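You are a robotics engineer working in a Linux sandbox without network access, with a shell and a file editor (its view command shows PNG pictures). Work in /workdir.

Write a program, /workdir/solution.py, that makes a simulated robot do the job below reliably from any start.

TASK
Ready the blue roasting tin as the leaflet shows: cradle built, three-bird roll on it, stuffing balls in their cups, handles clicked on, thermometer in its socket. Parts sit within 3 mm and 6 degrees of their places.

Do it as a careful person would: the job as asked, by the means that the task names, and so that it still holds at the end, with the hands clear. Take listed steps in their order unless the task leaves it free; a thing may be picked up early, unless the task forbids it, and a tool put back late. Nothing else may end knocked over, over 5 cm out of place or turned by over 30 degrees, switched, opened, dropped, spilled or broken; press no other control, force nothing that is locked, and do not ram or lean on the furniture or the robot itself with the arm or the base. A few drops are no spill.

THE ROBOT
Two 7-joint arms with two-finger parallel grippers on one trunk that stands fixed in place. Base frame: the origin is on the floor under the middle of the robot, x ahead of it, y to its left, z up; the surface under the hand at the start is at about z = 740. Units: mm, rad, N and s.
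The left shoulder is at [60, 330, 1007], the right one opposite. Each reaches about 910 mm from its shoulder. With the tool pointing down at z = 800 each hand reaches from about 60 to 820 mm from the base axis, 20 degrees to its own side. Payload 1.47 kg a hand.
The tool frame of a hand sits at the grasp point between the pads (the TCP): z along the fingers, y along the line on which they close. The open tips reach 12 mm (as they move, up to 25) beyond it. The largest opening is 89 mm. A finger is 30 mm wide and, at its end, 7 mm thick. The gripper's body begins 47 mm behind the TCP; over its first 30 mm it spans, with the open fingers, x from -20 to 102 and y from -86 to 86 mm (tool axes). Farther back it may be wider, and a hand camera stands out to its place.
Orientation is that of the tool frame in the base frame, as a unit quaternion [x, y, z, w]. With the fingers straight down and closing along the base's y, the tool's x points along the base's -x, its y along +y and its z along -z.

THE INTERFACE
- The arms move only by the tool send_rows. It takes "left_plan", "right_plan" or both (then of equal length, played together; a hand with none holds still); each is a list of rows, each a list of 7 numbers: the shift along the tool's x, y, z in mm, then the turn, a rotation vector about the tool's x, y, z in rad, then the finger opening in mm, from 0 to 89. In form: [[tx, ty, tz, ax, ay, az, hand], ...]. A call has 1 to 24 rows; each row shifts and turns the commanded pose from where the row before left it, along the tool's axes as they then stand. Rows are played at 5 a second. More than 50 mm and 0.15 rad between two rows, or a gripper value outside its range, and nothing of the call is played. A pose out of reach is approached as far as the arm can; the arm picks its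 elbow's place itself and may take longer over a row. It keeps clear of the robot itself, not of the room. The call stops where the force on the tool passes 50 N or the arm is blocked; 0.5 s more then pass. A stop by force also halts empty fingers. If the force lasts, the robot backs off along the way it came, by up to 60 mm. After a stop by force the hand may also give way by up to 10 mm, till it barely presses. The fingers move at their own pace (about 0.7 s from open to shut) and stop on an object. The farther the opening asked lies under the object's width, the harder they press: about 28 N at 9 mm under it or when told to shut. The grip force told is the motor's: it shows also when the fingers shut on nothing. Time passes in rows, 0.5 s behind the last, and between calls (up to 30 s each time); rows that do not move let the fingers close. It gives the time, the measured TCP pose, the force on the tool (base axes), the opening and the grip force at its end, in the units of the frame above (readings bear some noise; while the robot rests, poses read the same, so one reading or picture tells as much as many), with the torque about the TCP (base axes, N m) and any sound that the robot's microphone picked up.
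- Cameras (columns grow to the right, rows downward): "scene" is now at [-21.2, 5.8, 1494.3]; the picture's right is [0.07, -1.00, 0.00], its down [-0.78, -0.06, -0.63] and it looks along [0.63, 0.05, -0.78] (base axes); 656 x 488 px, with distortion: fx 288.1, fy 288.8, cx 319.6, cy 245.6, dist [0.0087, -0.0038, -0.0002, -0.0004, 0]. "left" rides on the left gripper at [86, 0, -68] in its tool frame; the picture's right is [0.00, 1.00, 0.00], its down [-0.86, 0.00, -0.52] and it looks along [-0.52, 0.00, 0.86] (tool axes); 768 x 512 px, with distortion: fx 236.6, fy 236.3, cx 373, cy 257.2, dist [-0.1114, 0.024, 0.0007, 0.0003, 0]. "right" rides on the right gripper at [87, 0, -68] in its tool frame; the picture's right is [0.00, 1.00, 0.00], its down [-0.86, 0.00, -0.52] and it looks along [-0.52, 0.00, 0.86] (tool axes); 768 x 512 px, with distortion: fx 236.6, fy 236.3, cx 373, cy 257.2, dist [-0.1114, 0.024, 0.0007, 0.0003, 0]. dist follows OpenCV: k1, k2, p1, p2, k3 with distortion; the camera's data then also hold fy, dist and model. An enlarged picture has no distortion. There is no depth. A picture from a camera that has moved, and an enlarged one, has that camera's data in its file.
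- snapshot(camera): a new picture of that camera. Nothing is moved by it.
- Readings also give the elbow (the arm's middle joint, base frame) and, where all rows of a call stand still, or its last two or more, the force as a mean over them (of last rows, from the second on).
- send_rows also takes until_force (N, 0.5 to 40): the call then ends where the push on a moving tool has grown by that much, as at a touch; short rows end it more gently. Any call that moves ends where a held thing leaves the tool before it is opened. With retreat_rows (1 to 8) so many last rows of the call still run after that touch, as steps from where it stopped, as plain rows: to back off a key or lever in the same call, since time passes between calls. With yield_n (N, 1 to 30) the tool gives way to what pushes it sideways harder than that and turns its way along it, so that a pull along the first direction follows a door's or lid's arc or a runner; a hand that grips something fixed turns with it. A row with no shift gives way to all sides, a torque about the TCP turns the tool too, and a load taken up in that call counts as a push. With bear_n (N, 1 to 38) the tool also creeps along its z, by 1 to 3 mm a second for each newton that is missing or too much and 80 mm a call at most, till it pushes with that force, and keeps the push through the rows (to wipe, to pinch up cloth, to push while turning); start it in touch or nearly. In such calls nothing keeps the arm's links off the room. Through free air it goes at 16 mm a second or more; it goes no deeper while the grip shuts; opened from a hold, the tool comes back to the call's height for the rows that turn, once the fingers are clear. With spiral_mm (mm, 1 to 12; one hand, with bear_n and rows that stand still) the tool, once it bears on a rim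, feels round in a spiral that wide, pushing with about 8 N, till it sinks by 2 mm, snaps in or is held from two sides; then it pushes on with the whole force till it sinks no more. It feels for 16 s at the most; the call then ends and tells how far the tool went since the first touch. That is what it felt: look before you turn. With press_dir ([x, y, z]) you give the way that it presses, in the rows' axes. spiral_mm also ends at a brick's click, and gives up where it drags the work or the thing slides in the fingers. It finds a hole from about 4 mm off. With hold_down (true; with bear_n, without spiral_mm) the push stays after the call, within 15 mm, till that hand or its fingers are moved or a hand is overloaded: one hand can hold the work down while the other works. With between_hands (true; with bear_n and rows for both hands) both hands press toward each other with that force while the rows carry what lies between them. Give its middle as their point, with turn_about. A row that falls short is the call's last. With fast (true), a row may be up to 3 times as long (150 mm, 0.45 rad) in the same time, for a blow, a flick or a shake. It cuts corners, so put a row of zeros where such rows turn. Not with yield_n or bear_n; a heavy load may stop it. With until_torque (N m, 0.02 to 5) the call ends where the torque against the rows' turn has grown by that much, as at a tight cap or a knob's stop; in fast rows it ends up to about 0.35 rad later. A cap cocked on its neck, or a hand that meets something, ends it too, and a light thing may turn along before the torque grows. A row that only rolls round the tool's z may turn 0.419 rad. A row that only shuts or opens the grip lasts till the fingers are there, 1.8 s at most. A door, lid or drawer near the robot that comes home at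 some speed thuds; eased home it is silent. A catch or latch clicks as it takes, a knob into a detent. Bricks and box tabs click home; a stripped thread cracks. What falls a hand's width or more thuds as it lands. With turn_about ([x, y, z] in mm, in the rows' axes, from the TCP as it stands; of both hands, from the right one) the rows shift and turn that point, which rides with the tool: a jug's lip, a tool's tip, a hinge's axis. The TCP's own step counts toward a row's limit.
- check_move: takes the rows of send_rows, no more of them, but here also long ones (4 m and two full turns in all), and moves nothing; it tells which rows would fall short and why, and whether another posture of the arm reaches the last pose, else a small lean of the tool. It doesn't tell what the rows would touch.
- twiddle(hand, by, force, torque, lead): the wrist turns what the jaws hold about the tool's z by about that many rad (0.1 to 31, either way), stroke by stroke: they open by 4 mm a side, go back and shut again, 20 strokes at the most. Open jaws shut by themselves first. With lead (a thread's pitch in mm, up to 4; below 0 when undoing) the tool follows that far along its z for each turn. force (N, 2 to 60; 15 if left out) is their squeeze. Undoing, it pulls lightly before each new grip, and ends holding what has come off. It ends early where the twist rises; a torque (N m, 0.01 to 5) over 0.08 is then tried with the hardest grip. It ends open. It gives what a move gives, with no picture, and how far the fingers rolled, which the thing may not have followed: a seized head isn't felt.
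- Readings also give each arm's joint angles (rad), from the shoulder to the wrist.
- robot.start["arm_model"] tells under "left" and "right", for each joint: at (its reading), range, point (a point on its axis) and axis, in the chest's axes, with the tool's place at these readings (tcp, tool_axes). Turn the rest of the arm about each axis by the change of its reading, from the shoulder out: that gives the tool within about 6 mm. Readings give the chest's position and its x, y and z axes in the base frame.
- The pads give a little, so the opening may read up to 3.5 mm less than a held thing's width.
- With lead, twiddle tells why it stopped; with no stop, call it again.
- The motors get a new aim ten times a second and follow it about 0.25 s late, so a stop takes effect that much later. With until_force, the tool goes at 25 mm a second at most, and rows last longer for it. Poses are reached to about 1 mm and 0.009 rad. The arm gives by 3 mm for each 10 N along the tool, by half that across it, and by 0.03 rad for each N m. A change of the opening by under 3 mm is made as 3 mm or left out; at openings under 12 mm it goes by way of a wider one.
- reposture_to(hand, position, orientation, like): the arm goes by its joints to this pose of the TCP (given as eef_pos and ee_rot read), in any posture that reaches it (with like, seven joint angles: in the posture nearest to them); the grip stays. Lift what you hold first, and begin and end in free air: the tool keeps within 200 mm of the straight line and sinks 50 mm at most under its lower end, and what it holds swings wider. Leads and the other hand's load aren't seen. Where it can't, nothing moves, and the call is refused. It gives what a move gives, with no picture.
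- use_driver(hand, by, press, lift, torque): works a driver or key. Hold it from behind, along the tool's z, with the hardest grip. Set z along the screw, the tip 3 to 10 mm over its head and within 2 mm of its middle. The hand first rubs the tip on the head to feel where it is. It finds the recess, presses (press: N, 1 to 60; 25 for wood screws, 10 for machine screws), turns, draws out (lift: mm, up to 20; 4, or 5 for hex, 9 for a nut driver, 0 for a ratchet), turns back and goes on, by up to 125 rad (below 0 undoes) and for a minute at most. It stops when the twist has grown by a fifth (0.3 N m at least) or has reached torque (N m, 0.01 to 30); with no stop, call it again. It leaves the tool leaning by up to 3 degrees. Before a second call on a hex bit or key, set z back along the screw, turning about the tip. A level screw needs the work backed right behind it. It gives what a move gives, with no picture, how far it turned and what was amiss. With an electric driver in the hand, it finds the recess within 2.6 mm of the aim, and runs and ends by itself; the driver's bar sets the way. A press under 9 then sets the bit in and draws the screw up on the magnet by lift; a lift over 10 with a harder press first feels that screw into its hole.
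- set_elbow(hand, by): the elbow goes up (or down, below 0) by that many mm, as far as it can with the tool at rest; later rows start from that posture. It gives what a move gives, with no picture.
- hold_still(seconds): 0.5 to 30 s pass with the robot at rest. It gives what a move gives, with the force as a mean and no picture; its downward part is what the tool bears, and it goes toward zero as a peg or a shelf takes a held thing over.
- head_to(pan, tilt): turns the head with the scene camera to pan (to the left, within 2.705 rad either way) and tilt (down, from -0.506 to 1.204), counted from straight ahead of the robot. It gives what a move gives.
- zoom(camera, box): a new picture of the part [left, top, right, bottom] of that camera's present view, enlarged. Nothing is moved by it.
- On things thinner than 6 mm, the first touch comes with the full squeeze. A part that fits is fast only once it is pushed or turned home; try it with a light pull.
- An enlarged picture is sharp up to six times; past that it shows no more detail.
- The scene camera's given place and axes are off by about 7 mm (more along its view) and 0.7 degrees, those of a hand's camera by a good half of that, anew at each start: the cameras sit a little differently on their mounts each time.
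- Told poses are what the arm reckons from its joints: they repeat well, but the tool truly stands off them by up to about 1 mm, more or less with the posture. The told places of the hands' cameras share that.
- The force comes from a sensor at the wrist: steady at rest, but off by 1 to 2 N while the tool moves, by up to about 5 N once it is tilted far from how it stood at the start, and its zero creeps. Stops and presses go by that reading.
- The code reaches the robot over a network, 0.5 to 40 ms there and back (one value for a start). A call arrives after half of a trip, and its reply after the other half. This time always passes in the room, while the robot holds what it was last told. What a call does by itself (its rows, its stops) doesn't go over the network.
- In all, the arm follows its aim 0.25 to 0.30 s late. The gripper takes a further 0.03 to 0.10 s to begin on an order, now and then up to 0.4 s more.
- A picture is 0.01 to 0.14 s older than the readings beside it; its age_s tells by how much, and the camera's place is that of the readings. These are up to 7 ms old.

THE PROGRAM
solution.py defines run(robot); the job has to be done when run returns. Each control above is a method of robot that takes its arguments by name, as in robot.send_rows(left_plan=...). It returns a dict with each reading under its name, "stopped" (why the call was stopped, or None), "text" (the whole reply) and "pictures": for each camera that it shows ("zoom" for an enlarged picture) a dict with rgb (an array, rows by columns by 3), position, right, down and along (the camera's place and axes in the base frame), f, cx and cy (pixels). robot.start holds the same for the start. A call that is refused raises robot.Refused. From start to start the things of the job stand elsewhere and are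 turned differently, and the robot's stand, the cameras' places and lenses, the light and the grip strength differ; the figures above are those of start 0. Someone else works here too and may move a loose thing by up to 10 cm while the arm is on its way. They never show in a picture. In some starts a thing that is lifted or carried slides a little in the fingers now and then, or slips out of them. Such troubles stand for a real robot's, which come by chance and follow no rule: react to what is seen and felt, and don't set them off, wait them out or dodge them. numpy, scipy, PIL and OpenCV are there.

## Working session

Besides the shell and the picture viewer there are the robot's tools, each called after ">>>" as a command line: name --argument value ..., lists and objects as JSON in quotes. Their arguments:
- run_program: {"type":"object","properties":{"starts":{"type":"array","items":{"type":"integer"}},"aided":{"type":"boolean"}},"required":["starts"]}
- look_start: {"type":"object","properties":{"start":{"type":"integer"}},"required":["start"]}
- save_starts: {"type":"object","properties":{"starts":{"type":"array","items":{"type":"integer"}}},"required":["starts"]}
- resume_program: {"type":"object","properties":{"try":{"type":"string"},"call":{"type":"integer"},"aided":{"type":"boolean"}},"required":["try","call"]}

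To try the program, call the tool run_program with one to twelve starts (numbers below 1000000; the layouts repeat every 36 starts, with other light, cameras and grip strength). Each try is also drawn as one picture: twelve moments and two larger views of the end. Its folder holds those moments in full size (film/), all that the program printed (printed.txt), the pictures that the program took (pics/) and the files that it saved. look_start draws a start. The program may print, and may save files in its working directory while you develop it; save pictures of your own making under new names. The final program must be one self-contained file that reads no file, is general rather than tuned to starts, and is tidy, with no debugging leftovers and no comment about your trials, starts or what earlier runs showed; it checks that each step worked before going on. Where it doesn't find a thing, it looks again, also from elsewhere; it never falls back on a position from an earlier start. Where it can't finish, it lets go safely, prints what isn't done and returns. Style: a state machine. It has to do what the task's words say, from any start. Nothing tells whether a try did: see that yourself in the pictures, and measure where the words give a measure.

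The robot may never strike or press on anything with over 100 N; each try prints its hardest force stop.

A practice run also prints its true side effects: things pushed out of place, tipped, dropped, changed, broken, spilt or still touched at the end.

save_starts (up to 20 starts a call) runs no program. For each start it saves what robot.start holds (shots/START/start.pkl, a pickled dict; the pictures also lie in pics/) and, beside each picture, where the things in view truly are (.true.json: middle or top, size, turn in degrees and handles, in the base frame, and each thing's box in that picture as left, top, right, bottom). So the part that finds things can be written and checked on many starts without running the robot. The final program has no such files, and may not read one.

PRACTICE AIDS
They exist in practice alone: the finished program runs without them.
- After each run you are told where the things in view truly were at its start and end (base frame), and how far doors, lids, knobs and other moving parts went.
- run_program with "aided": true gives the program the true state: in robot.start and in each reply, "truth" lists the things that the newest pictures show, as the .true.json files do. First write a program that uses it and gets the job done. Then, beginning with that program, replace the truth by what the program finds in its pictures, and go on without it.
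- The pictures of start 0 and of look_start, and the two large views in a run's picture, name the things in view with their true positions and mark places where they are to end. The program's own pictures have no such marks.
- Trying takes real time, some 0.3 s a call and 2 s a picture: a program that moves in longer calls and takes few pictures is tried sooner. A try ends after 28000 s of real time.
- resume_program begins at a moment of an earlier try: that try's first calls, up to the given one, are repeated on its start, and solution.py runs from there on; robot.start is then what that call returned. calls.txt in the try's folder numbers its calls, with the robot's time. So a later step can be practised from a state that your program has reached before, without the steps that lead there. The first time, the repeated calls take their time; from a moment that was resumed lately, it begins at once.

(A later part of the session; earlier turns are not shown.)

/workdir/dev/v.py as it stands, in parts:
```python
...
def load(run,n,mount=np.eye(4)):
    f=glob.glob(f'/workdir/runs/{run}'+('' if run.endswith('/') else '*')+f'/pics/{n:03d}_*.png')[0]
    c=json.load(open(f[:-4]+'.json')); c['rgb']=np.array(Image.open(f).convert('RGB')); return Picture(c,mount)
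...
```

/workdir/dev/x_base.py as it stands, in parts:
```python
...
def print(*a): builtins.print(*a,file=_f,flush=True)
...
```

>>> run_program --starts '[237,238,239,241,242,243,244,246,247,248,249,250]'

```text
start 237: the program ran to its end; ended at 1733 s after 948 calls; force stops 0; side effects: none; picture: runs/102_start237/film.png
truly, at the start (base frame, mm): blue roasting tin middle [565.0, 160.0, 758.0], turned -90.0 degrees; cradle frame middle [475.0, 449.0, 791.0], turned -96.0 degrees; cradle frame middle [470.0, 401.0, 791.0], turned -96.0 degrees; cradle rod middle [615.0, 448.0, 759.0], turned -93.0 degrees; cradle rod middle [647.0, 446.0, 759.0], turned -93.0 degrees; cradle rod middle [679.0, 444.0, 759.0], turned -93.0 degrees; cradle rod middle [711.0, 443.0, 759.0], turned -93.0 degrees; cradle rod middle [743.0, 441.0, 759.0], turned -93.0 degrees; three-bird roll middle [629.0, -140.0, 772.0], turned -90.0 degrees; stuffing ball middle [340.0, -37.0, 755.0], turned 40.0 degrees; stuffing ball middle [532.0, -215.0, 759.0], turned 33.0 degrees; stuffing ball middle [475.0, -220.0, 759.0], turned -86.0 degrees; stuffing ball middle [702.0, -122.0, 756.0], turned -146.0 degrees; stuffing ball middle [408.0, -29.0, 755.0], turned -20.0 degrees; stuffing ball middle [766.0, -150.0, 755.0], turned -79.0 degrees; stuffing ball middle [801.0, -88.0, 755.0], turned 93.0 degrees
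truly, at the end (base frame, mm): blue roasting tin middle [565.0, 160.0, 758.0], turned -90.0 degrees; cradle frame middle [566.0, 65.0, 787.0], turned -90.0 degrees; cradle frame middle [566.0, 255.0, 787.0], turned -90.0 degrees; cradle rod middle [524.0, 159.0, 786.0], turned 90.0 degrees; cradle rod middle [608.0, 162.0, 786.0], turned 90.0 degrees; cradle rod middle [544.0, 162.0, 780.0], turned 90.0 degrees; cradle rod middle [566.0, 160.0, 770.0], turned -90.0 degrees; cradle rod middle [588.0, 160.0, 780.0], turned 90.0 degrees; three-bird roll middle [566.0, 159.0, 803.0], turned 90.0 degrees; stuffing ball middle [651.0, 192.0, 759.0], turned 100.0 degrees; stuffing ball middle [478.0, 61.0, 759.0], turned 77.0 degrees; stuffing ball middle [651.0, 257.0, 759.0], turned -76.0 degrees; stuffing ball middle [478.0, 258.0, 759.0], turned -173.0 degrees; stuffing ball middle [651.0, 127.0, 759.0], turned 25.0 degrees; stuffing ball middle [479.0, 127.0, 759.0], turned -98.0 degrees; stuffing ball middle [481.0, 192.0, 759.0], turned 77.0 degrees

start 238: the program ran to its end; ended at 1115 s after 659 calls; force stops 0; side effects: none; picture: runs/102_start238/film.png
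truly, at the start (base frame, mm): blue roasting tin middle [565.0, 110.0, 758.0], turned -90.0 degrees; cradle frame middle [516.0, 359.0, 791.0], turned -102.0 degrees; cradle frame middle [506.0, 312.0, 791.0], turned -102.0 degrees; cradle rod middle [610.0, 405.0, 759.0], turned -85.0 degrees; cradle rod middle [642.0, 408.0, 759.0], turned -85.0 degrees; cradle rod middle [674.0, 411.0, 759.0], turned -85.0 degrees; cradle rod middle [706.0, 414.0, 759.0], turned -85.0 degrees; cradle rod middle [738.0, 417.0, 759.0], turned -85.0 degrees; three-bird roll middle [629.0, -190.0, 772.0], turned -90.0 degrees; stuffing ball middle [409.0, 48.0, 755.0], turned -147.0 degrees; stuffing ball middle [718.0, -129.0, 755.0], turned 97.0 degrees; stuffing ball middle [555.0, -183.0, 759.0], turned -128.0 degrees; stuffing ball middle [290.0, -182.0, 755.0], turned 170.0 degrees; stuffing ball middle [350.0, -150.0, 755.0], turned -52.0 degrees; stuffing ball middle [757.0, -110.0, 755.0], turned -18.0 degrees; stuffing ball middle [711.0, -232.0, 755.0], turned -169.0 degrees
truly, at the end (base frame, mm): blue roasting tin middle [565.0, 110.0, 758.0], turned -90.0 degrees; cradle frame middle [565.0, 14.0, 787.0], turned -90.0 degrees; cradle frame middle [565.0, 205.0, 787.0], turned -90.0 degrees; cradle rod middle [566.0, 110.0, 770.0], turned 90.0 degrees; cradle rod middle [587.0, 110.0, 780.0], turned 90.0 degrees; cradle rod middle [543.0, 110.0, 780.0], turned 90.0 degrees; cradle rod middle [607.0, 110.0, 786.0], turned 90.0 degrees; cradle rod middle [523.0, 111.0, 786.0], turned 90.0 degrees; three-bird roll middle [565.0, 108.0, 803.0], turned -90.0 degrees; stuffing ball middle [650.0, 143.0, 759.0], turned -102.0 degrees; stuffing ball middle [650.0,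 77.0, 759.0], turned 97.0 degrees; stuffing ball middle [650.0, 11.0, 759.0], turned -143.0 degrees; stuffing ball middle [480.0, 210.0, 759.0], turned -47.0 degrees; stuffing ball middle [479.0, 11.0, 759.0], turned -81.0 degrees; stuffing ball middle [480.0, 143.0, 759.0], turned -18.0 degrees; stuffing ball middle [479.0, 77.0, 759.0], turned -161.0 degrees

start 239: the program ran to its end; ended at 1161 s after 698 calls; force stops 0; side effects: none; picture: runs/102_start239/film.png
truly, at the start (base frame, mm): blue roasting tin middle [413.0, 124.0, 758.0], turned 8.0 degrees; cradle frame middle [483.0, 351.0, 791.0], turned -85.0 degrees; cradle frame middle [487.0, 303.0, 791.0], turned -85.0 degrees; cradle rod middle [590.0, 404.0, 759.0], turned -83.0 degrees; cradle rod middle [622.0, 407.0, 759.0], turned -83.0 degrees; cradle rod middle [654.0, 411.0, 759.0], turned -83.0 degrees; cradle rod middle [685.0, 415.0, 759.0], turned -83.0 degrees; cradle rod middle [717.0, 418.0, 759.0], turned -83.0 degrees; three-bird roll middle [629.0, -190.0, 772.0], turned -90.0 degrees; stuffing ball middle [614.0, 12.0, 755.0], turned -166.0 degrees; stuffing ball middle [721.0, -72.0, 755.0], turned 97.0 degrees; stuffing ball middle [539.0, -167.0, 759.0], turned 109.0 degrees; stuffing ball middle [555.0, -105.0, 759.0], turned -4.0 degrees; stuffing ball middle [785.0, -158.0, 755.0], turned -168.0 degrees; stuffing ball middle [413.0, -275.0, 755.0], turned -86.0 degrees; stuffing ball middle [402.0, -157.0, 755.0], turned 167.0 degrees
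truly, at the end (base frame, mm): blue roasting tin middle [413.0, 124.0, 758.0], turned 8.0 degrees; cradle frame middle [507.0, 139.0, 787.0], turned -171.0 degrees; cradle frame middle [319.0, 110.0, 787.0], turned -171.0 degrees; cradle rod middle [414.0, 125.0, 770.0], turned -171.0 degrees; cradle rod middle [417.0, 103.0, 780.0], turned -171.0 degrees; cradle rod middle [409.0, 146.0, 780.0], turned -171.0 degrees; cradle rod middle [419.0, 83.0, 786.0], turned -171.0 degrees; cradle rod middle [406.0, 165.0, 786.0], turned -171.0 degrees; three-bird roll middle [413.0, 124.0, 803.0], turned -171.0 degrees; stuffing ball middle [524.0, 54.0, 759.0], turned -98.0 degrees; stuffing ball middle [328.0, 25.0, 759.0], turned 135.0 degrees; stuffing ball middle [459.0, 45.0, 759.0], turned -167.0 degrees; stuffing ball middle [498.0, 224.0, 759.0], turned 5.0 degrees; stuffing ball middle [303.0, 194.0, 759.0], turned 5.0 degrees; stuffing ball middle [368.0, 205.0, 759.0], turned -3.0 degrees; stuffing ball middle [393.0, 35.0, 759.0], turned 145.0 degrees

start 241: the program ran to its end; ended at 1234 s after 752 calls; force stops 0; side effects: none; picture: runs/102_start241/film.png
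truly, at the start (base frame, mm): blue roasting tin middle [665.0, 60.0, 758.0], turned -90.0 degrees; cradle frame middle [547.0, 303.0, 791.0], turned -90.0 degrees; cradle frame middle [547.0, 255.0, 791.0], turned -90.0 degrees; cradle rod middle [691.0, 339.0, 759.0], turned -89.0 degrees; cradle rod middle [723.0, 340.0, 759.0], turned -89.0 degrees; cradle rod middle [755.0, 341.0, 759.0], turned -89.0 degrees; cradle rod middle [787.0, 342.0, 759.0], turned -89.0 degrees; cradle rod middle [819.0, 342.0, 759.0], turned -89.0 degrees; three-bird roll middle [729.0, -240.0, 772.0], turned -90.0 degrees; stuffing ball middle [422.0, -129.0, 755.0], turned 144.0 degrees; stuffing ball middle [651.0, -317.0, 759.0], turned 162.0 degrees; stuffing ball middle [665.0, -187.0, 759.0], turned -178.0 degrees; stuffing ball middle [455.0, -22.0, 755.0], turned -90.0 degrees; stuffing ball middle [593.0, -178.0, 759.0], turned 76.0 degrees; stuffing ball middle [506.0, -216.0, 755.0], turned -60.0 degrees; stuffing ball middle [580.0, -300.0, 759.0], turned -168.0 degrees
truly, at the end (base frame, mm): blue roasting tin middle [665.0, 60.0, 758.0], turned -90.0 degrees; cradle frame middle [665.0, -35.0, 787.0], turned -90.0 degrees; cradle frame middle [666.0, 155.0, 787.0], turned -90.0 degrees; cradle rod middle [665.0, 61.0, 770.0], turned -90.0 degrees; cradle rod middle [687.0, 61.0, 780.0], turned -90.0 degrees; cradle rod middle [643.0, 60.0, 780.0], turned -90.0 degrees; cradle rod middle [707.0, 60.0, 786.0], turned -90.0 degrees; cradle rod middle [624.0, 60.0, 786.0], turned -90.0 degrees; three-bird roll middle [665.0, 60.0, 803.0], turned -90.0 degrees; stuffing ball middle [579.0, 93.0, 759.0], turned 91.0 degrees; stuffing ball middle [579.0, -39.0,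 759.0], turned 133.0 degrees; stuffing ball middle [749.0, -38.0, 759.0], turned -180.0 degrees; stuffing ball middle [752.0, 27.0, 759.0], turned 34.0 degrees; stuffing ball middle [750.0, 92.0, 759.0], turned 120.0 degrees; stuffing ball middle [751.0, 159.0, 759.0], turned -24.0 degrees; stuffing ball middle [578.0, 27.0, 759.0], turned -168.0 degrees

start 242: the program ran to its end; ended at 1219 s after 715 calls; force stops 0; side effects: none; picture: runs/102_start242/film.png
truly, at the start (base frame, mm): blue roasting tin middle [615.0, 160.0, 758.0], turned -90.0 degrees; cradle frame middle [509.0, 397.0, 791.0], turned -92.0 degrees; cradle frame middle [508.0, 349.0, 791.0], turned -92.0 degrees; cradle rod middle [660.0, 453.0, 759.0], turned -98.0 degrees; cradle rod middle [692.0, 448.0, 759.0], turned -98.0 degrees; cradle rod middle [723.0, 444.0, 759.0], turned -98.0 degrees; cradle rod middle [755.0, 439.0, 759.0], turned -98.0 degrees; cradle rod middle [787.0, 434.0, 759.0], turned -98.0 degrees; three-bird roll middle [679.0, -140.0, 772.0], turned -90.0 degrees; stuffing ball middle [788.0, 139.0, 755.0], turned -139.0 degrees; stuffing ball middle [369.0, 8.0, 755.0], turned -26.0 degrees; stuffing ball middle [525.0, -143.0, 759.0], turned 59.0 degrees; stuffing ball middle [464.0, -234.0, 755.0], turned 90.0 degrees; stuffing ball middle [778.0, -36.0, 755.0], turned 2.0 degrees; stuffing ball middle [389.0, 134.0, 755.0], turned -39.0 degrees; stuffing ball middle [372.0, -80.0, 755.0], turned 86.0 degrees
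truly, at the end (base frame, mm): blue roasting tin middle [615.0, 160.0, 758.0], turned -90.0 degrees; cradle frame middle [615.0, 255.0, 787.0], turned -90.0 degrees; cradle frame middle [615.0, 65.0, 787.0], turned -90.0 degrees; cradle rod middle [615.0, 161.0, 770.0], turned 90.0 degrees; cradle rod middle [637.0, 160.0, 780.0], turned 90.0 degrees; cradle rod middle [593.0, 161.0, 780.0], turned 90.0 degrees; cradle rod middle [657.0, 161.0, 786.0], turned 90.0 degrees; cradle rod middle [574.0, 160.0, 786.0], turned 90.0 degrees; three-bird roll middle [615.0, 161.0, 803.0], turned -90.0 degrees; stuffing ball middle [528.0, 260.0, 759.0], turned 161.0 degrees; stuffing ball middle [702.0, 128.0, 759.0], turned 19.0 degrees; stuffing ball middle [529.0, 129.0, 759.0], turned 67.0 degrees; stuffing ball middle [700.0, 260.0, 759.0], turned 119.0 degrees; stuffing ball middle [530.0, 194.0, 759.0], turned -12.0 degrees; stuffing ball middle [701.0, 61.0, 759.0], turned -9.0 degrees; stuffing ball middle [700.0, 194.0, 759.0], turned 145.0 degrees

start 243: the program ran to its end; ended at 1190 s after 709 calls; force stops 0; side effects: none; picture: runs/102_start243/film.png
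truly, at the start (base frame, mm): blue roasting tin middle [460.0, 159.0, 758.0], turned 80.0 degrees; cradle frame middle [452.0, 420.0, 791.0], turned -97.0 degrees; cradle frame middle [447.0, 372.0, 791.0], turned -97.0 degrees; cradle rod middle [614.0, 464.0, 759.0], turned -86.0 degrees; cradle rod middle [646.0, 466.0, 759.0], turned -86.0 degrees; cradle rod middle [678.0, 469.0, 759.0], turned -86.0 degrees; cradle rod middle [710.0, 471.0, 759.0], turned -86.0 degrees; cradle rod middle [742.0, 473.0, 759.0], turned -86.0 degrees; three-bird roll middle [629.0, -140.0, 772.0], turned -90.0 degrees; stuffing ball middle [702.0, -208.0, 756.0], turned -91.0 degrees; stuffing ball middle [404.0, -233.0, 755.0], turned 95.0 degrees; stuffing ball middle [755.0, -134.0, 755.0], turned 11.0 degrees; stuffing ball middle [508.0, -162.0, 759.0], turned 98.0 degrees; stuffing ball middle [681.0, 172.0, 755.0], turned -6.0 degrees; stuffing ball middle [555.0, -50.0, 759.0], turned 172.0 degrees; stuffing ball middle [382.0, -58.0, 755.0], turned 29.0 degrees
truly, at the end (base frame, mm): blue roasting tin middle [460.0, 159.0, 758.0], turned 80.0 degrees; cradle frame middle [444.0, 65.0, 787.0], turned -100.0 degrees; cradle frame middle [476.0, 253.0, 787.0], turned -100.0 degrees; cradle rod middle [461.0, 160.0, 770.0], turned 80.0 degrees; cradle rod middle [482.0, 156.0, 780.0], turned 80.0 degrees; cradle rod middle [439.0, 164.0, 780.0], turned 80.0 degrees; cradle rod middle [502.0, 152.0, 786.0], turned 81.0 degrees; cradle rod middle [419.0, 167.0, 786.0], turned 80.0 degrees; three-bird roll middle [460.0, 157.0, 803.0], turned -100.0 degrees; stuffing ball middle [380.0, 207.0, 759.0], turned 162.0 degrees; stuffing ball middle [358.0, 77.0, 759.0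], turned 145.0 degrees; stuffing ball middle [371.0, 141.0, 759.0], turned 159.0 degrees; stuffing ball middle [550.0, 177.0, 759.0], turned 134.0 degrees; stuffing ball middle [528.0, 47.0, 759.0], turned -1.0 degrees; stuffing ball middle [539.0, 113.0, 759.0], turned -108.0 degrees; stuffing ball middle [562.0, 242.0, 759.0], turned 64.0 degrees

start 244: the program ran to its end; ended at 1150 s after 689 calls; force stops 0; side effects: none; picture: runs/102_start244/film.png
truly, at the start (base frame, mm): blue roasting tin middle [565.0, 60.0, 758.0], turned -90.0 degrees; cradle frame middle [491.0, 327.0, 791.0], turned -86.0 degrees; cradle frame middle [494.0, 279.0, 791.0], turned -86.0 degrees; cradle rod middle [583.0, 401.0, 759.0], turned -92.0 degrees; cradle rod middle [615.0, 400.0, 759.0], turned -92.0 degrees; cradle rod middle [647.0, 399.0, 759.0], turned -92.0 degrees; cradle rod middle [679.0, 398.0, 759.0], turned -92.0 degrees; cradle rod middle [711.0, 397.0, 759.0], turned -92.0 degrees; three-bird roll middle [629.0, -240.0, 772.0], turned -90.0 degrees; stuffing ball middle [357.0, 58.0, 755.0], turned 99.0 degrees; stuffing ball middle [389.0, -259.0, 755.0], turned -179.0 degrees; stuffing ball middle [744.0, -186.0, 755.0], turned 129.0 degrees; stuffing ball middle [531.0, -312.0, 759.0], turned 111.0 degrees; stuffing ball middle [364.0, -328.0, 755.0], turned 35.0 degrees; stuffing ball middle [823.0, -153.0, 755.0], turned 0.0 degrees; stuffing ball middle [338.0, -111.0, 755.0], turned 157.0 degrees
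truly, at the end (base frame, mm): blue roasting tin middle [565.0, 60.0, 758.0], turned -90.0 degrees; cradle frame middle [565.0, -35.0, 787.0], turned -90.0 degrees; cradle frame middle [565.0, 155.0, 787.0], turned -90.0 degrees; cradle rod middle [523.0, 60.0, 786.0], turned 90.0 degrees; cradle rod middle [607.0, 59.0, 786.0], turned 90.0 degrees; cradle rod middle [543.0, 60.0, 780.0], turned 90.0 degrees; cradle rod middle [565.0, 60.0, 770.0], turned 90.0 degrees; cradle rod middle [587.0, 60.0, 780.0], turned 90.0 degrees; three-bird roll middle [565.0, 59.0, 803.0], turned -90.0 degrees; stuffing ball middle [649.0, 158.0, 759.0], turned 143.0 degrees; stuffing ball middle [479.0, -39.0, 759.0], turned 166.0 degrees; stuffing ball middle [650.0, 93.0, 759.0], turned 113.0 degrees; stuffing ball middle [650.0, 27.0, 759.0], turned 109.0 degrees; stuffing ball middle [480.0, 93.0, 759.0], turned 35.0 degrees; stuffing ball middle [480.0, 159.0, 759.0], turned -15.0 degrees; stuffing ball middle [477.0, 27.0, 759.0], turned -144.0 degrees

start 246: the program ran to its end; ended at 1314 s after 787 calls; force stops 0; side effects: none; picture: runs/102_start246/film.png
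truly, at the start (base frame, mm): blue roasting tin middle [665.0, 60.0, 758.0], turned -90.0 degrees; cradle frame middle [604.0, 310.0, 791.0], turned -84.0 degrees; cradle frame middle [609.0, 263.0, 791.0], turned -84.0 degrees; cradle rod middle [715.0, 375.0, 759.0], turned -95.0 degrees; cradle rod middle [747.0, 372.0, 759.0], turned -95.0 degrees; cradle rod middle [779.0, 370.0, 759.0], turned -95.0 degrees; cradle rod middle [811.0, 367.0, 759.0], turned -95.0 degrees; cradle rod middle [842.0, 364.0, 759.0], turned -95.0 degrees; three-bird roll middle [752.0, -237.0, 772.0], turned -89.0 degrees; stuffing ball middle [616.0, -157.0, 759.0], turned 91.0 degrees; stuffing ball middle [663.0, -149.0, 759.0], turned 77.0 degrees; stuffing ball middle [669.0, -315.0, 759.0], turned 3.0 degrees; stuffing ball middle [601.0, -318.0, 759.0], turned 127.0 degrees; stuffing ball middle [513.0, -145.0, 755.0], turned -87.0 degrees; stuffing ball middle [855.0, -160.0, 755.0], turned -27.0 degrees; stuffing ball middle [379.0, -139.0, 755.0], turned -79.0 degrees
truly, at the end (base frame, mm): blue roasting tin middle [665.0, 60.0, 758.0], turned -90.0 degrees; cradle frame middle [666.0, -34.0, 787.0], turned 90.0 degrees; cradle frame middle [665.0, 155.0, 787.0], turned -90.0 degrees; cradle rod middle [643.0, 61.0, 780.0], turned 90.0 degrees; cradle rod middle [687.0, 60.0, 780.0], turned 90.0 degrees; cradle rod middle [666.0, 61.0, 770.0], turned 90.0 degrees; cradle rod middle [707.0, 60.0, 786.0], turned 90.0 degrees; cradle rod middle [623.0, 61.0, 786.0], turned 90.0 degrees; three-bird roll middle [665.0, 59.0, 803.0], turned -90.0 degrees; stuffing ball middle [579.0, -38.0, 759.0], turned 72.0 degrees; stuffing ball middle [749.0, -37.0, 760.0], turned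 75.0 degrees; stuffing ball middle [578.0, 28.0, 759.0], turned 0.0 degrees; stuffing ball middle [579.0, 94.0, 759.0], turned 127.0 degrees; stuffing ball middle [751.0, 94.0, 759.0], turned -41.0 degrees; stuffing ball middle [579.0, 160.0, 759.0], turned -61.0 degrees; stuffing ball middle [750.0, 160.0, 759.0], turned -27.0 degrees

start 247: the program ran to its end; ended at 1131 s after 674 calls; force stops 0; side effects: none; picture: runs/102_start247/film.png
truly, at the start (base frame, mm): blue roasting tin middle [615.0, 210.0, 758.0], turned -90.0 degrees; cradle frame middle [498.0, 449.0, 791.0], turned -91.0 degrees; cradle frame middle [498.0, 401.0, 791.0], turned -91.0 degrees; cradle rod middle [661.0, 497.0, 759.0], turned -95.0 degrees; cradle rod middle [693.0, 494.0, 759.0], turned -95.0 degrees; cradle rod middle [725.0, 491.0, 759.0], turned -95.0 degrees; cradle rod middle [757.0, 488.0, 759.0], turned -95.0 degrees; cradle rod middle [789.0, 485.0, 759.0], turned -95.0 degrees; three-bird roll middle [679.0, -90.0, 772.0], turned -90.0 degrees; stuffing ball middle [416.0, 219.0, 755.0], turned -30.0 degrees; stuffing ball middle [797.0, -23.0, 755.0], turned 2.0 degrees; stuffing ball middle [363.0, -131.0, 755.0], turned 148.0 degrees; stuffing ball middle [782.0, -83.0, 755.0], turned -24.0 degrees; stuffing ball middle [435.0, -50.0, 755.0], turned -46.0 degrees; stuffing ball middle [372.0, 107.0, 755.0], turned -166.0 degrees; stuffing ball middle [603.0, -141.0, 759.0], turned -21.0 degrees
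truly, at the end (base frame, mm): blue roasting tin middle [615.0, 210.0, 758.0], turned -90.0 degrees; cradle frame middle [614.0, 115.0, 787.0], turned -90.0 degrees; cradle frame middle [615.0, 305.0, 787.0], turned -90.0 degrees; cradle rod middle [614.0, 211.0, 770.0], turned 90.0 degrees; cradle rod middle [637.0, 210.0, 780.0], turned 90.0 degrees; cradle rod middle [593.0, 211.0, 780.0], turned 90.0 degrees; cradle rod middle [657.0, 210.0, 786.0], turned -91.0 degrees; cradle rod middle [573.0, 211.0, 786.0], turned 90.0 degrees; three-bird roll middle [615.0, 211.0, 803.0], turned -90.0 degrees; stuffing ball middle [701.0, 112.0, 759.0], turned -15.0 degrees; stuffing ball middle [530.0, 307.0, 760.0], turned 4.0 degrees; stuffing ball middle [528.0, 176.0, 759.0], turned -152.0 degrees; stuffing ball middle [530.0, 244.0, 759.0], turned -31.0 degrees; stuffing ball middle [701.0, 242.0, 759.0], turned -1.0 degrees; stuffing ball middle [700.0, 177.0, 759.0], turned -137.0 degrees; stuffing ball middle [529.0, 111.0, 759.0], turned 24.0 degrees

start 248: the program ran to its end; ended at 1158 s after 696 calls; force stops 0; side effects: none; picture: runs/102_start248/film.png
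truly, at the start (base frame, mm): blue roasting tin middle [436.0, 116.0, 758.0], turned -173.0 degrees; cradle frame middle [494.0, 393.0, 791.0], turned -90.0 degrees; cradle frame middle [494.0, 345.0, 791.0], turned -90.0 degrees; cradle rod middle [625.0, 438.0, 759.0], turned -89.0 degrees; cradle rod middle [657.0, 438.0, 759.0], turned -89.0 degrees; cradle rod middle [689.0, 439.0, 759.0], turned -89.0 degrees; cradle rod middle [721.0, 439.0, 759.0], turned -89.0 degrees; cradle rod middle [753.0, 440.0, 759.0], turned -89.0 degrees; three-bird roll middle [629.0, -190.0, 772.0], turned -90.0 degrees; stuffing ball middle [650.0, 125.0, 755.0], turned -73.0 degrees; stuffing ball middle [384.0, -87.0, 755.0], turned 54.0 degrees; stuffing ball middle [405.0, -330.0, 755.0], turned -149.0 degrees; stuffing ball middle [751.0, -249.0, 755.0], turned -128.0 degrees; stuffing ball middle [726.0, -73.0, 755.0], turned 48.0 degrees; stuffing ball middle [666.0, 53.0, 755.0], turned 77.0 degrees; stuffing ball middle [464.0, -51.0, 755.0], turned 74.0 degrees
truly, at the end (base frame, mm): blue roasting tin middle [436.0, 116.0, 758.0], turned -173.0 degrees; cradle frame middle [341.0, 105.0, 787.0], turned -174.0 degrees; cradle frame middle [530.0, 126.0, 787.0], turned -174.0 degrees; cradle rod middle [431.0, 157.0, 786.0], turned -174.0 degrees; cradle rod middle [441.0, 74.0, 786.0], turned -174.0 degrees; cradle rod middle [437.0, 115.0, 770.0], turned -174.0 degrees; cradle rod middle [438.0, 94.0, 780.0], turned -174.0 degrees; cradle rod middle [434.0, 138.0, 780.0], turned -174.0 degrees; three-bird roll middle [438.0, 116.0, 803.0], turned -174.0 degrees; stuffing ball middle [524.0, 212.0, 759.0], turned -141.0 degrees; stuffing ball middle [348.0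, 19.0, 759.0], turned 18.0 degrees; stuffing ball middle [393.0, 197.0, 759.0], turned -50.0 degrees; stuffing ball middle [478.0, 34.0, 759.0], turned -32.0 degrees; stuffing ball middle [328.0, 190.0, 759.0], turned 160.0 degrees; stuffing ball middle [543.0, 41.0, 759.0], turned 141.0 degrees; stuffing ball middle [412.0, 27.0, 759.0], turned 51.0 degrees

start 249: the program ran to its end; ended at 1583 s after 776 calls; force stops 0; side effects: none; picture: runs/102_start249/film.png
truly, at the start (base frame, mm): blue roasting tin middle [565.0, 110.0, 758.0], turned -90.0 degrees; cradle frame middle [358.0, 228.0, 791.0], turned -79.0 degrees; cradle frame middle [368.0, 181.0, 791.0], turned -79.0 degrees; cradle rod middle [603.0, 410.0, 759.0], turned -85.0 degrees; cradle rod middle [634.0, 413.0, 759.0], turned -85.0 degrees; cradle rod middle [666.0, 415.0, 759.0], turned -85.0 degrees; cradle rod middle [698.0, 418.0, 759.0], turned -85.0 degrees; cradle rod middle [730.0, 421.0, 759.0], turned -85.0 degrees; three-bird roll middle [629.0, -190.0, 772.0], turned -90.0 degrees; stuffing ball middle [351.0, -3.0, 755.0], turned 107.0 degrees; stuffing ball middle [726.0, -259.0, 755.0], turned 42.0 degrees; stuffing ball middle [489.0, -187.0, 759.0], turned 87.0 degrees; stuffing ball middle [522.0, -90.0, 760.0], turned -59.0 degrees; stuffing ball middle [365.0, -208.0, 755.0], turned -156.0 degrees; stuffing ball middle [717.0, -101.0, 755.0], turned 84.0 degrees; stuffing ball middle [489.0, -237.0, 759.0], turned 80.0 degrees
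truly, at the end (base frame, mm): blue roasting tin middle [565.0, 110.0, 758.0], turned -90.0 degrees; cradle frame middle [566.0, 15.0, 787.0], turned -90.0 degrees; cradle frame middle [565.0, 205.0, 787.0], turned -90.0 degrees; cradle rod middle [565.0, 110.0, 770.0], turned 91.0 degrees; cradle rod middle [587.0, 110.0, 780.0], turned 90.0 degrees; cradle rod middle [543.0, 110.0, 780.0], turned 90.0 degrees; cradle rod middle [524.0, 110.0, 786.0], turned 90.0 degrees; cradle rod middle [607.0, 110.0, 786.0], turned -90.0 degrees; three-bird roll middle [565.0, 110.0, 803.0], turned -90.0 degrees; stuffing ball middle [650.0, 143.0, 759.0], turned 152.0 degrees; stuffing ball middle [651.0, 78.0, 759.0], turned 49.0 degrees; stuffing ball middle [479.0, 143.0, 759.0], turned 50.0 degrees; stuffing ball middle [650.0, 209.0, 759.0], turned 32.0 degrees; stuffing ball middle [480.0, 77.0, 759.0], turned -171.0 degrees; stuffing ball middle [479.0, 11.0, 759.0], turned 83.0 degrees; stuffing ball middle [479.0, 209.0, 759.0], turned 66.0 degrees
Stopped because the thermometer can't be brought to its place. Not in place: 1 x thermometer.

start 250: the program ran to its end; ended at 1451 s after 852 calls; force stops 0; side effects: none; picture: runs/102_start250/film.png
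truly, at the start (base frame, mm): blue roasting tin middle [516.0, 86.0, 758.0], turned 4.0 degrees; cradle frame middle [474.0, 315.0, 791.0], turned -97.0 degrees; cradle frame middle [468.0, 268.0, 791.0], turned -97.0 degrees; cradle rod middle [652.0, 427.0, 759.0], turned -93.0 degrees; cradle rod middle [684.0, 426.0, 759.0], turned -93.0 degrees; cradle rod middle [716.0, 424.0, 759.0], turned -93.0 degrees; cradle rod middle [747.0, 423.0, 759.0], turned -93.0 degrees; cradle rod middle [779.0, 421.0, 759.0], turned -93.0 degrees; three-bird roll middle [679.0, -190.0, 772.0], turned -90.0 degrees; stuffing ball middle [407.0, -133.0, 755.0], turned 46.0 degrees; stuffing ball middle [419.0, -244.0, 755.0], turned -66.0 degrees; stuffing ball middle [715.0, 186.0, 755.0], turned -132.0 degrees; stuffing ball middle [597.0, -235.0, 759.0], turned 19.0 degrees; stuffing ball middle [850.0, -158.0, 755.0], turned 98.0 degrees; stuffing ball middle [713.0, 60.0, 755.0], turned -75.0 degrees; stuffing ball middle [827.0, -230.0, 755.0], turned -82.0 degrees
truly, at the end (base frame, mm): blue roasting tin middle [516.0, 86.0, 758.0], turned 4.0 degrees; cradle frame middle [422.0, 80.0, 787.0], turned -176.0 degrees; cradle frame middle [611.0, 92.0, 787.0], turned -176.0 degrees; cradle rod middle [515.0, 108.0, 780.0], turned -176.0 degrees; cradle rod middle [519.0, 44.0, 786.0], turned -176.0 degrees; cradle rod middle [516.0, 85.0, 770.0], turned -176.0 degrees; cradle rod middle [518.0, 64.0, 780.0], turned -176.0 degrees; cradle rod middle [513.0, 128.0, 786.0], turned -176.0 degrees; three-bird roll middle [515.0, 86.0, 803.0], turned -176.0 degrees; stuffing ball middle [555.0, 4.0, 759.0], turned 109.0 degrees; stuffing ball middle [543.0, 174.0, 759.0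], turned 89.0 degrees; stuffing ball middle [489.0, -1.0, 759.0], turned 127.0 degrees; stuffing ball middle [620.0, 7.0, 759.0], turned 96.0 degrees; stuffing ball middle [411.0, 164.0, 759.0], turned -88.0 degrees; stuffing ball middle [609.0, 179.0, 759.0], turned -146.0 degrees; stuffing ball middle [477.0, 169.0, 759.0], turned 4.0 degrees
```

```bash
cd /workdir && ls runs/102_start237 | head; ls runs/102_start237/film | tail -20; python3 -c "
from PIL import Image
print(Image.open('runs/102_start237/film.png').size)"; for s in 237 238 239 241 242 243 244 246 247 248 249 250; do echo "$s: $(cat runs/102_start$s/printed.txt | head -3) | thud: $(grep -c -i thud runs/102_start$s/calls.txt) left: $(grep -c 'left the tool' runs/102_start$s/calls.txt)"; done; head -c 600 runs/102_start237/calls.txt
```

```text
calls.txt
film
film.png
pics
printed.txt
solution.py
00_0s.png
01_36s.png
02_96s.png
03_163s.png
04_234s.png
05_413s.png
06_574s.png
07_891s.png
08_1045s.png
09_1225s.png
10_1513s.png
11_1733s.png
(1280, 1000)
237:  | thud: 0 left: 0
238:  | thud: 0 left: 0
239:  | thud: 0 left: 0
241:  | thud: 0 left: 0
242:  | thud: 0 left: 0
243:  | thud: 0 left: 0
244:  | thud: 0 left: 0
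246:  | thud: 0 left: 0
247:  | thud: 0 left: 0
248:  | thud: 0 left: 0
249: Stopped because the thermometer can't be brought to its place. Not in place: 1 x thermometer. | thud: 0 left: 0
250:  | thud: 0 left: 0
1 3.5 s reposture_to
2 5.4 s reposture_to
3 9.4 s reposture_to
4 11.1 s reposture_to
5 11.2 s zoom
6 11.2 s zoom
7 11.3 s zoom
8 11.3 s zoom
9 11.3 s zoom
10 11.4 s zoom
11 15.7 s reposture_to
12 18.2 s send_rows
13 18.2 s zoom
14 20.9 s send_rows
15 23.6 s send_rows
16 23.6 s zoom
17 26.6 s send_rows
18 29.4 s send_rows
19 32.0 s send_rows
20 32.0 s zoom
21 35.7 s send_rows
22 38.3 s send_rows
23 38.3 s zoom
24 39.5 s send_rows
25 41.2 s reposture_to
26 43.7 s reposture_to
27 47.9 s send_rows
28 47.9 s zoom
29 50.7 s send_rows
30 53.3 s send_rows
31 53.3 s zoom
32 56.2 s send_rows
33 59.1 s s
```

View /workdir/runs/102_start249/film.png

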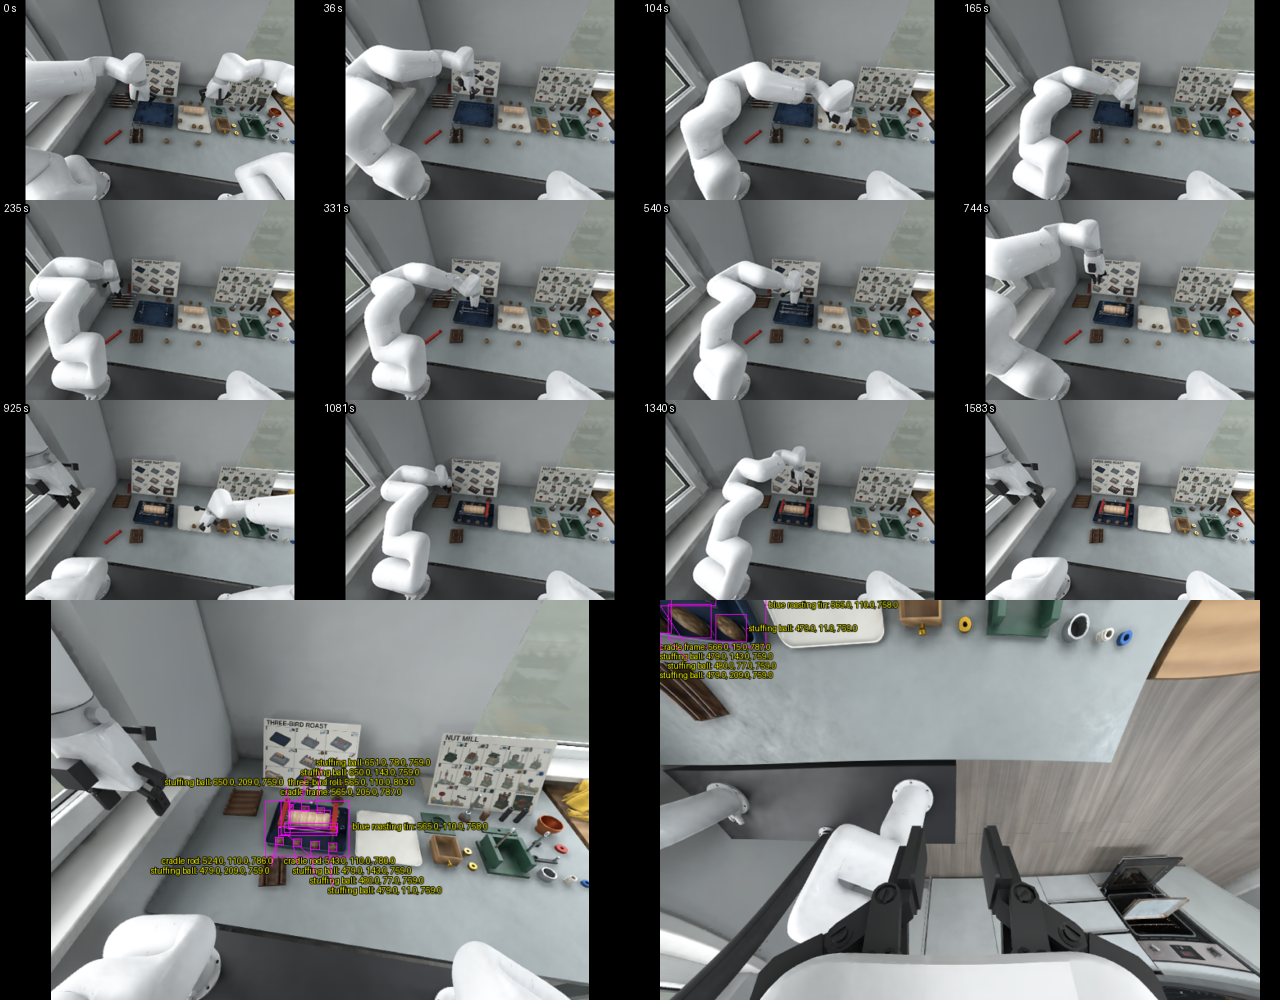

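```bash
cd /workdir && cat > dev/lastpics.py <<'EOF'
import sys,glob,re
from PIL import Image, ImageDraw
run=sys.argv[1]; back=int(sys.argv[2]) if len(sys.argv)>2 else 1
ds=sorted(glob.glob(f'/workdir/runs/{run}_start*'))
W,H=640,427
for part in range(0,len(ds),6):
    M=Image.new('RGB',(3*W,2*H))
    for k,d in enumerate(ds[part:part+6]):
        ps=sorted(glob.glob(d+'/pics/*.png')+glob.glob(d+'/pics/*.jpg'),key=lambda p:int(re.findall(r'(\d+)_',p.split('/')[-1])[0]))
        ps=[p for p in ps if 'zoom' in p]
        im=Image.open(ps[-back]).convert('RGB').resize((W,H)); ImageDraw.Draw(im).text((4,4),d.split('/')[-1]+' '+ps[-back].split('/')[-1],fill='yellow')
        M.paste(im,(k%3*W,k//3*H))
    M.save(f'/workdir/m{part//6+1}.png')
EOF
python3 dev/lastpics.py 102; ls runs/102_start249/pics | wc -l;  ls runs/102_start249/pics | tail -3
```

```text
454
829_zoom.png
832_zoom.json
832_zoom.png
```

View /workdir/m1.png

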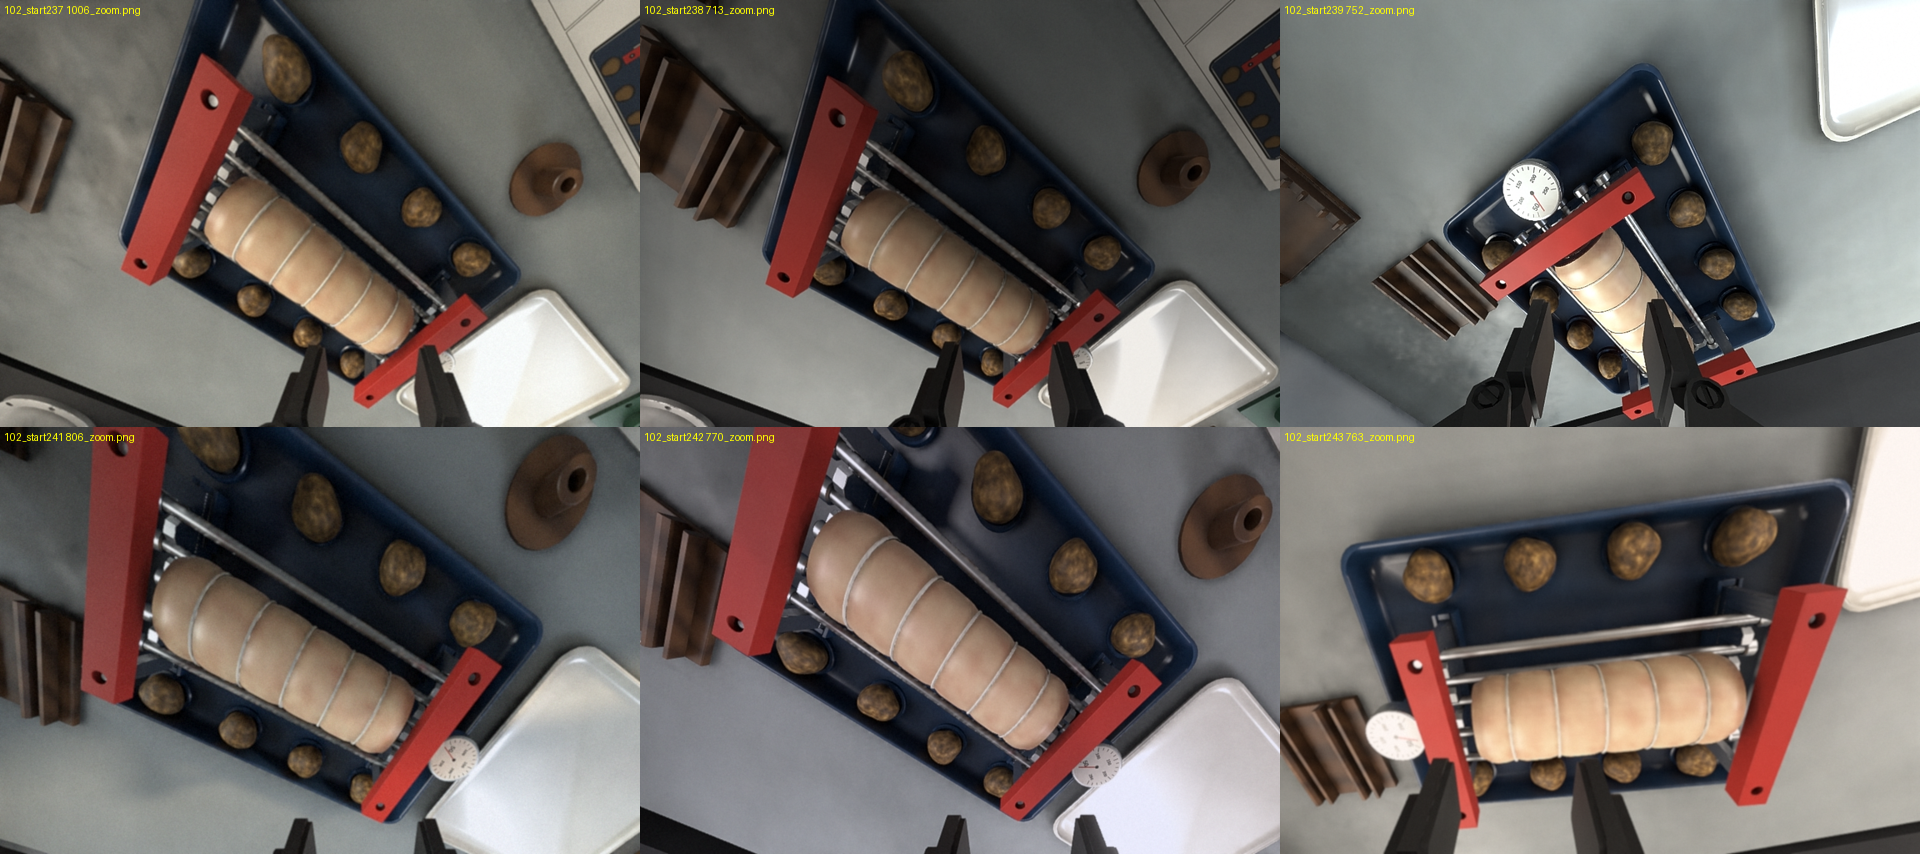

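View /workdir/m2.png

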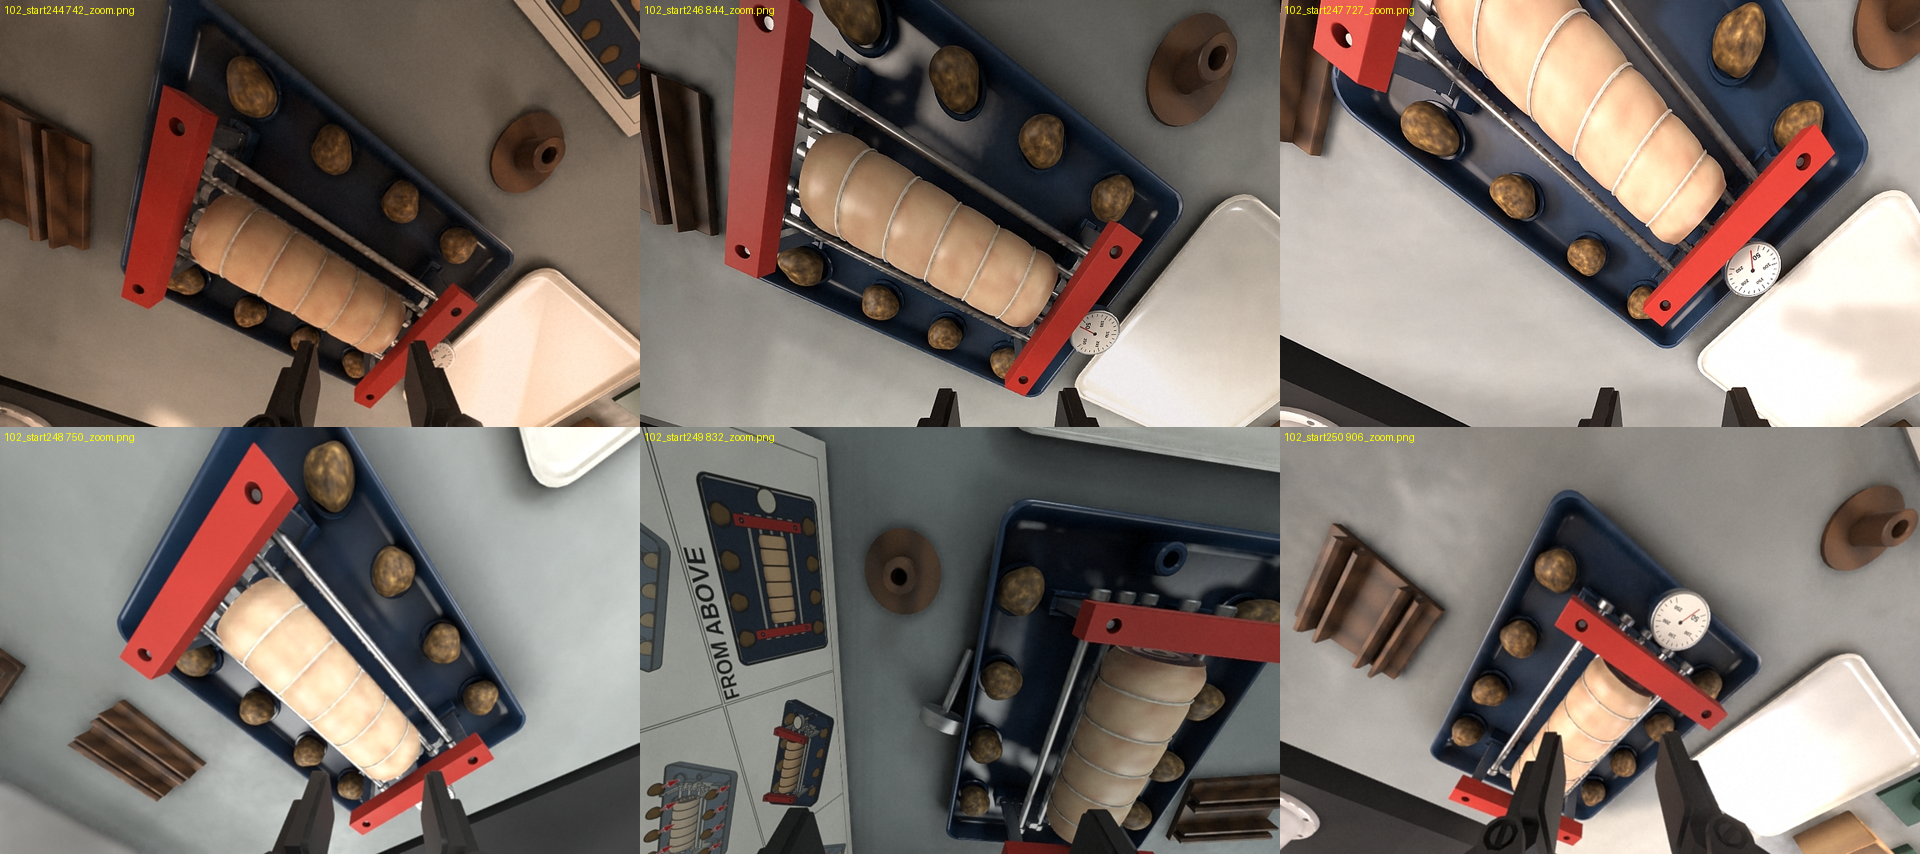

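```bash
cd /workdir && awk '$2>1060 && $2<1140' runs/102_start249/calls.txt | awk '{printf "%s:%s:%s ", $1,$2,substr($4,1,4)}'; echo; ls runs/102_start249/pics/*.png | sed 's/.*\///' | awk -F_ '$1>670 && $1<760 {printf "%s ", $1}'; python3 - <<'EOF'
import json,glob
for p in sorted(glob.glob('/workdir/runs/102_start249/pics/7[0-3]*_zoom.json'))[:2]:
    print(p, json.load(open(p)).keys())
EOF
```

```text
599:1060.4:send 600:1061.1:send 601:1061.9:send 602:1062.6:send 603:1063.4:send 604:1064.4:send 605:1065.5:send 606:1067.5:send 607:1067.5:zoom 608:1069.4:send 609:1069.4:zoom 610:1073.4:send 611:1076.0:send 612:1076.0:zoom 613:1077.8:send 614:1077.8:zoom 615:1080.7:send 616:1080.7:zoom 617:1083.6:send 618:1085.0:send 619:1085.9:send 620:1085.9:zoom 621:1087.8:send 622:1087.8:zoom 623:1096.6:send 624:1099.9:send 625:1102.7:send 626:1105.3:send 627:1105.3:zoom 628:1107.9:send 629:1110.5:send 630:1111.4:send 631:1113.0:send 632:1114.8:send 633:1116.8:send 634:1116.8:zoom 635:1118.6:send 636:1118.7:zoom 637:1121.4:send 638:1121.4:zoom 639:1124.3:send 640:1125.3:send 641:1125.3:zoom 642:1127.2:send 643:1127.2:zoom 644:1131.3:send 645:1134.3:send 646:1134.3:zoom 647:1136.5:send 648:1136.5:zoom 649:1138.5:send 650:1138.5:zoom 
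673 675 680 687 689 691 694 696 699 701 704 706 726 728 731 733 735 738 744 747 750 753 756 /workdir/runs/102_start249/pics/701_zoom.json dict_keys(['position', 'right', 'down', 'along', 'f', 'cx', 'cy', 'age_s'])
/workdir/runs/102_start249/pics/704_zoom.json dict_keys(['position', 'right', 'down', 'along', 'f', 'cx', 'cy', 'age_s'])
```

```bash
cd /workdir && cat > dev/mont.py <<'EOF'
import sys,glob
from PIL import Image, ImageDraw
d=sys.argv[1]; cols=int(sys.argv[2]); ns=sys.argv[3:]
W=1600//cols; H=W*2//3
M=Image.new('RGB',(cols*W,((len(ns)-1)//cols+1)*H))
for k,n in enumerate(ns):
    im=Image.open(f'/workdir/runs/{d}/pics/{int(n):03d}_zoom.png').convert('RGB').resize((W,H)); ImageDraw.Draw(im).text((4,4),n,fill='yellow')
    M.paste(im,(k%cols*W,k//cols*H))
M.save('/workdir/m1.png')
EOF
ls runs/102_start249/pics/*.png | sed 's/.*\///' | awk -F_ '$1>640 && $1<=680 {printf "%s ", $1}'; python3 dev/mont.py 102_start249 4 661 663 666 668 670 673 675 680 687 689 691 694 2>&1 | tail -1
```

```text
659 661 664 666 669 673 675 680 FileNotFoundError: [Errno 2] No such file or directory: '/workdir/runs/102_start249/pics/663_zoom.png'
```

```bash
cd /workdir && python3 dev/mont.py 102_start249 4 664 666 669 673 675 680 687 689 691 694 696 699
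```

```text
(no output)
```

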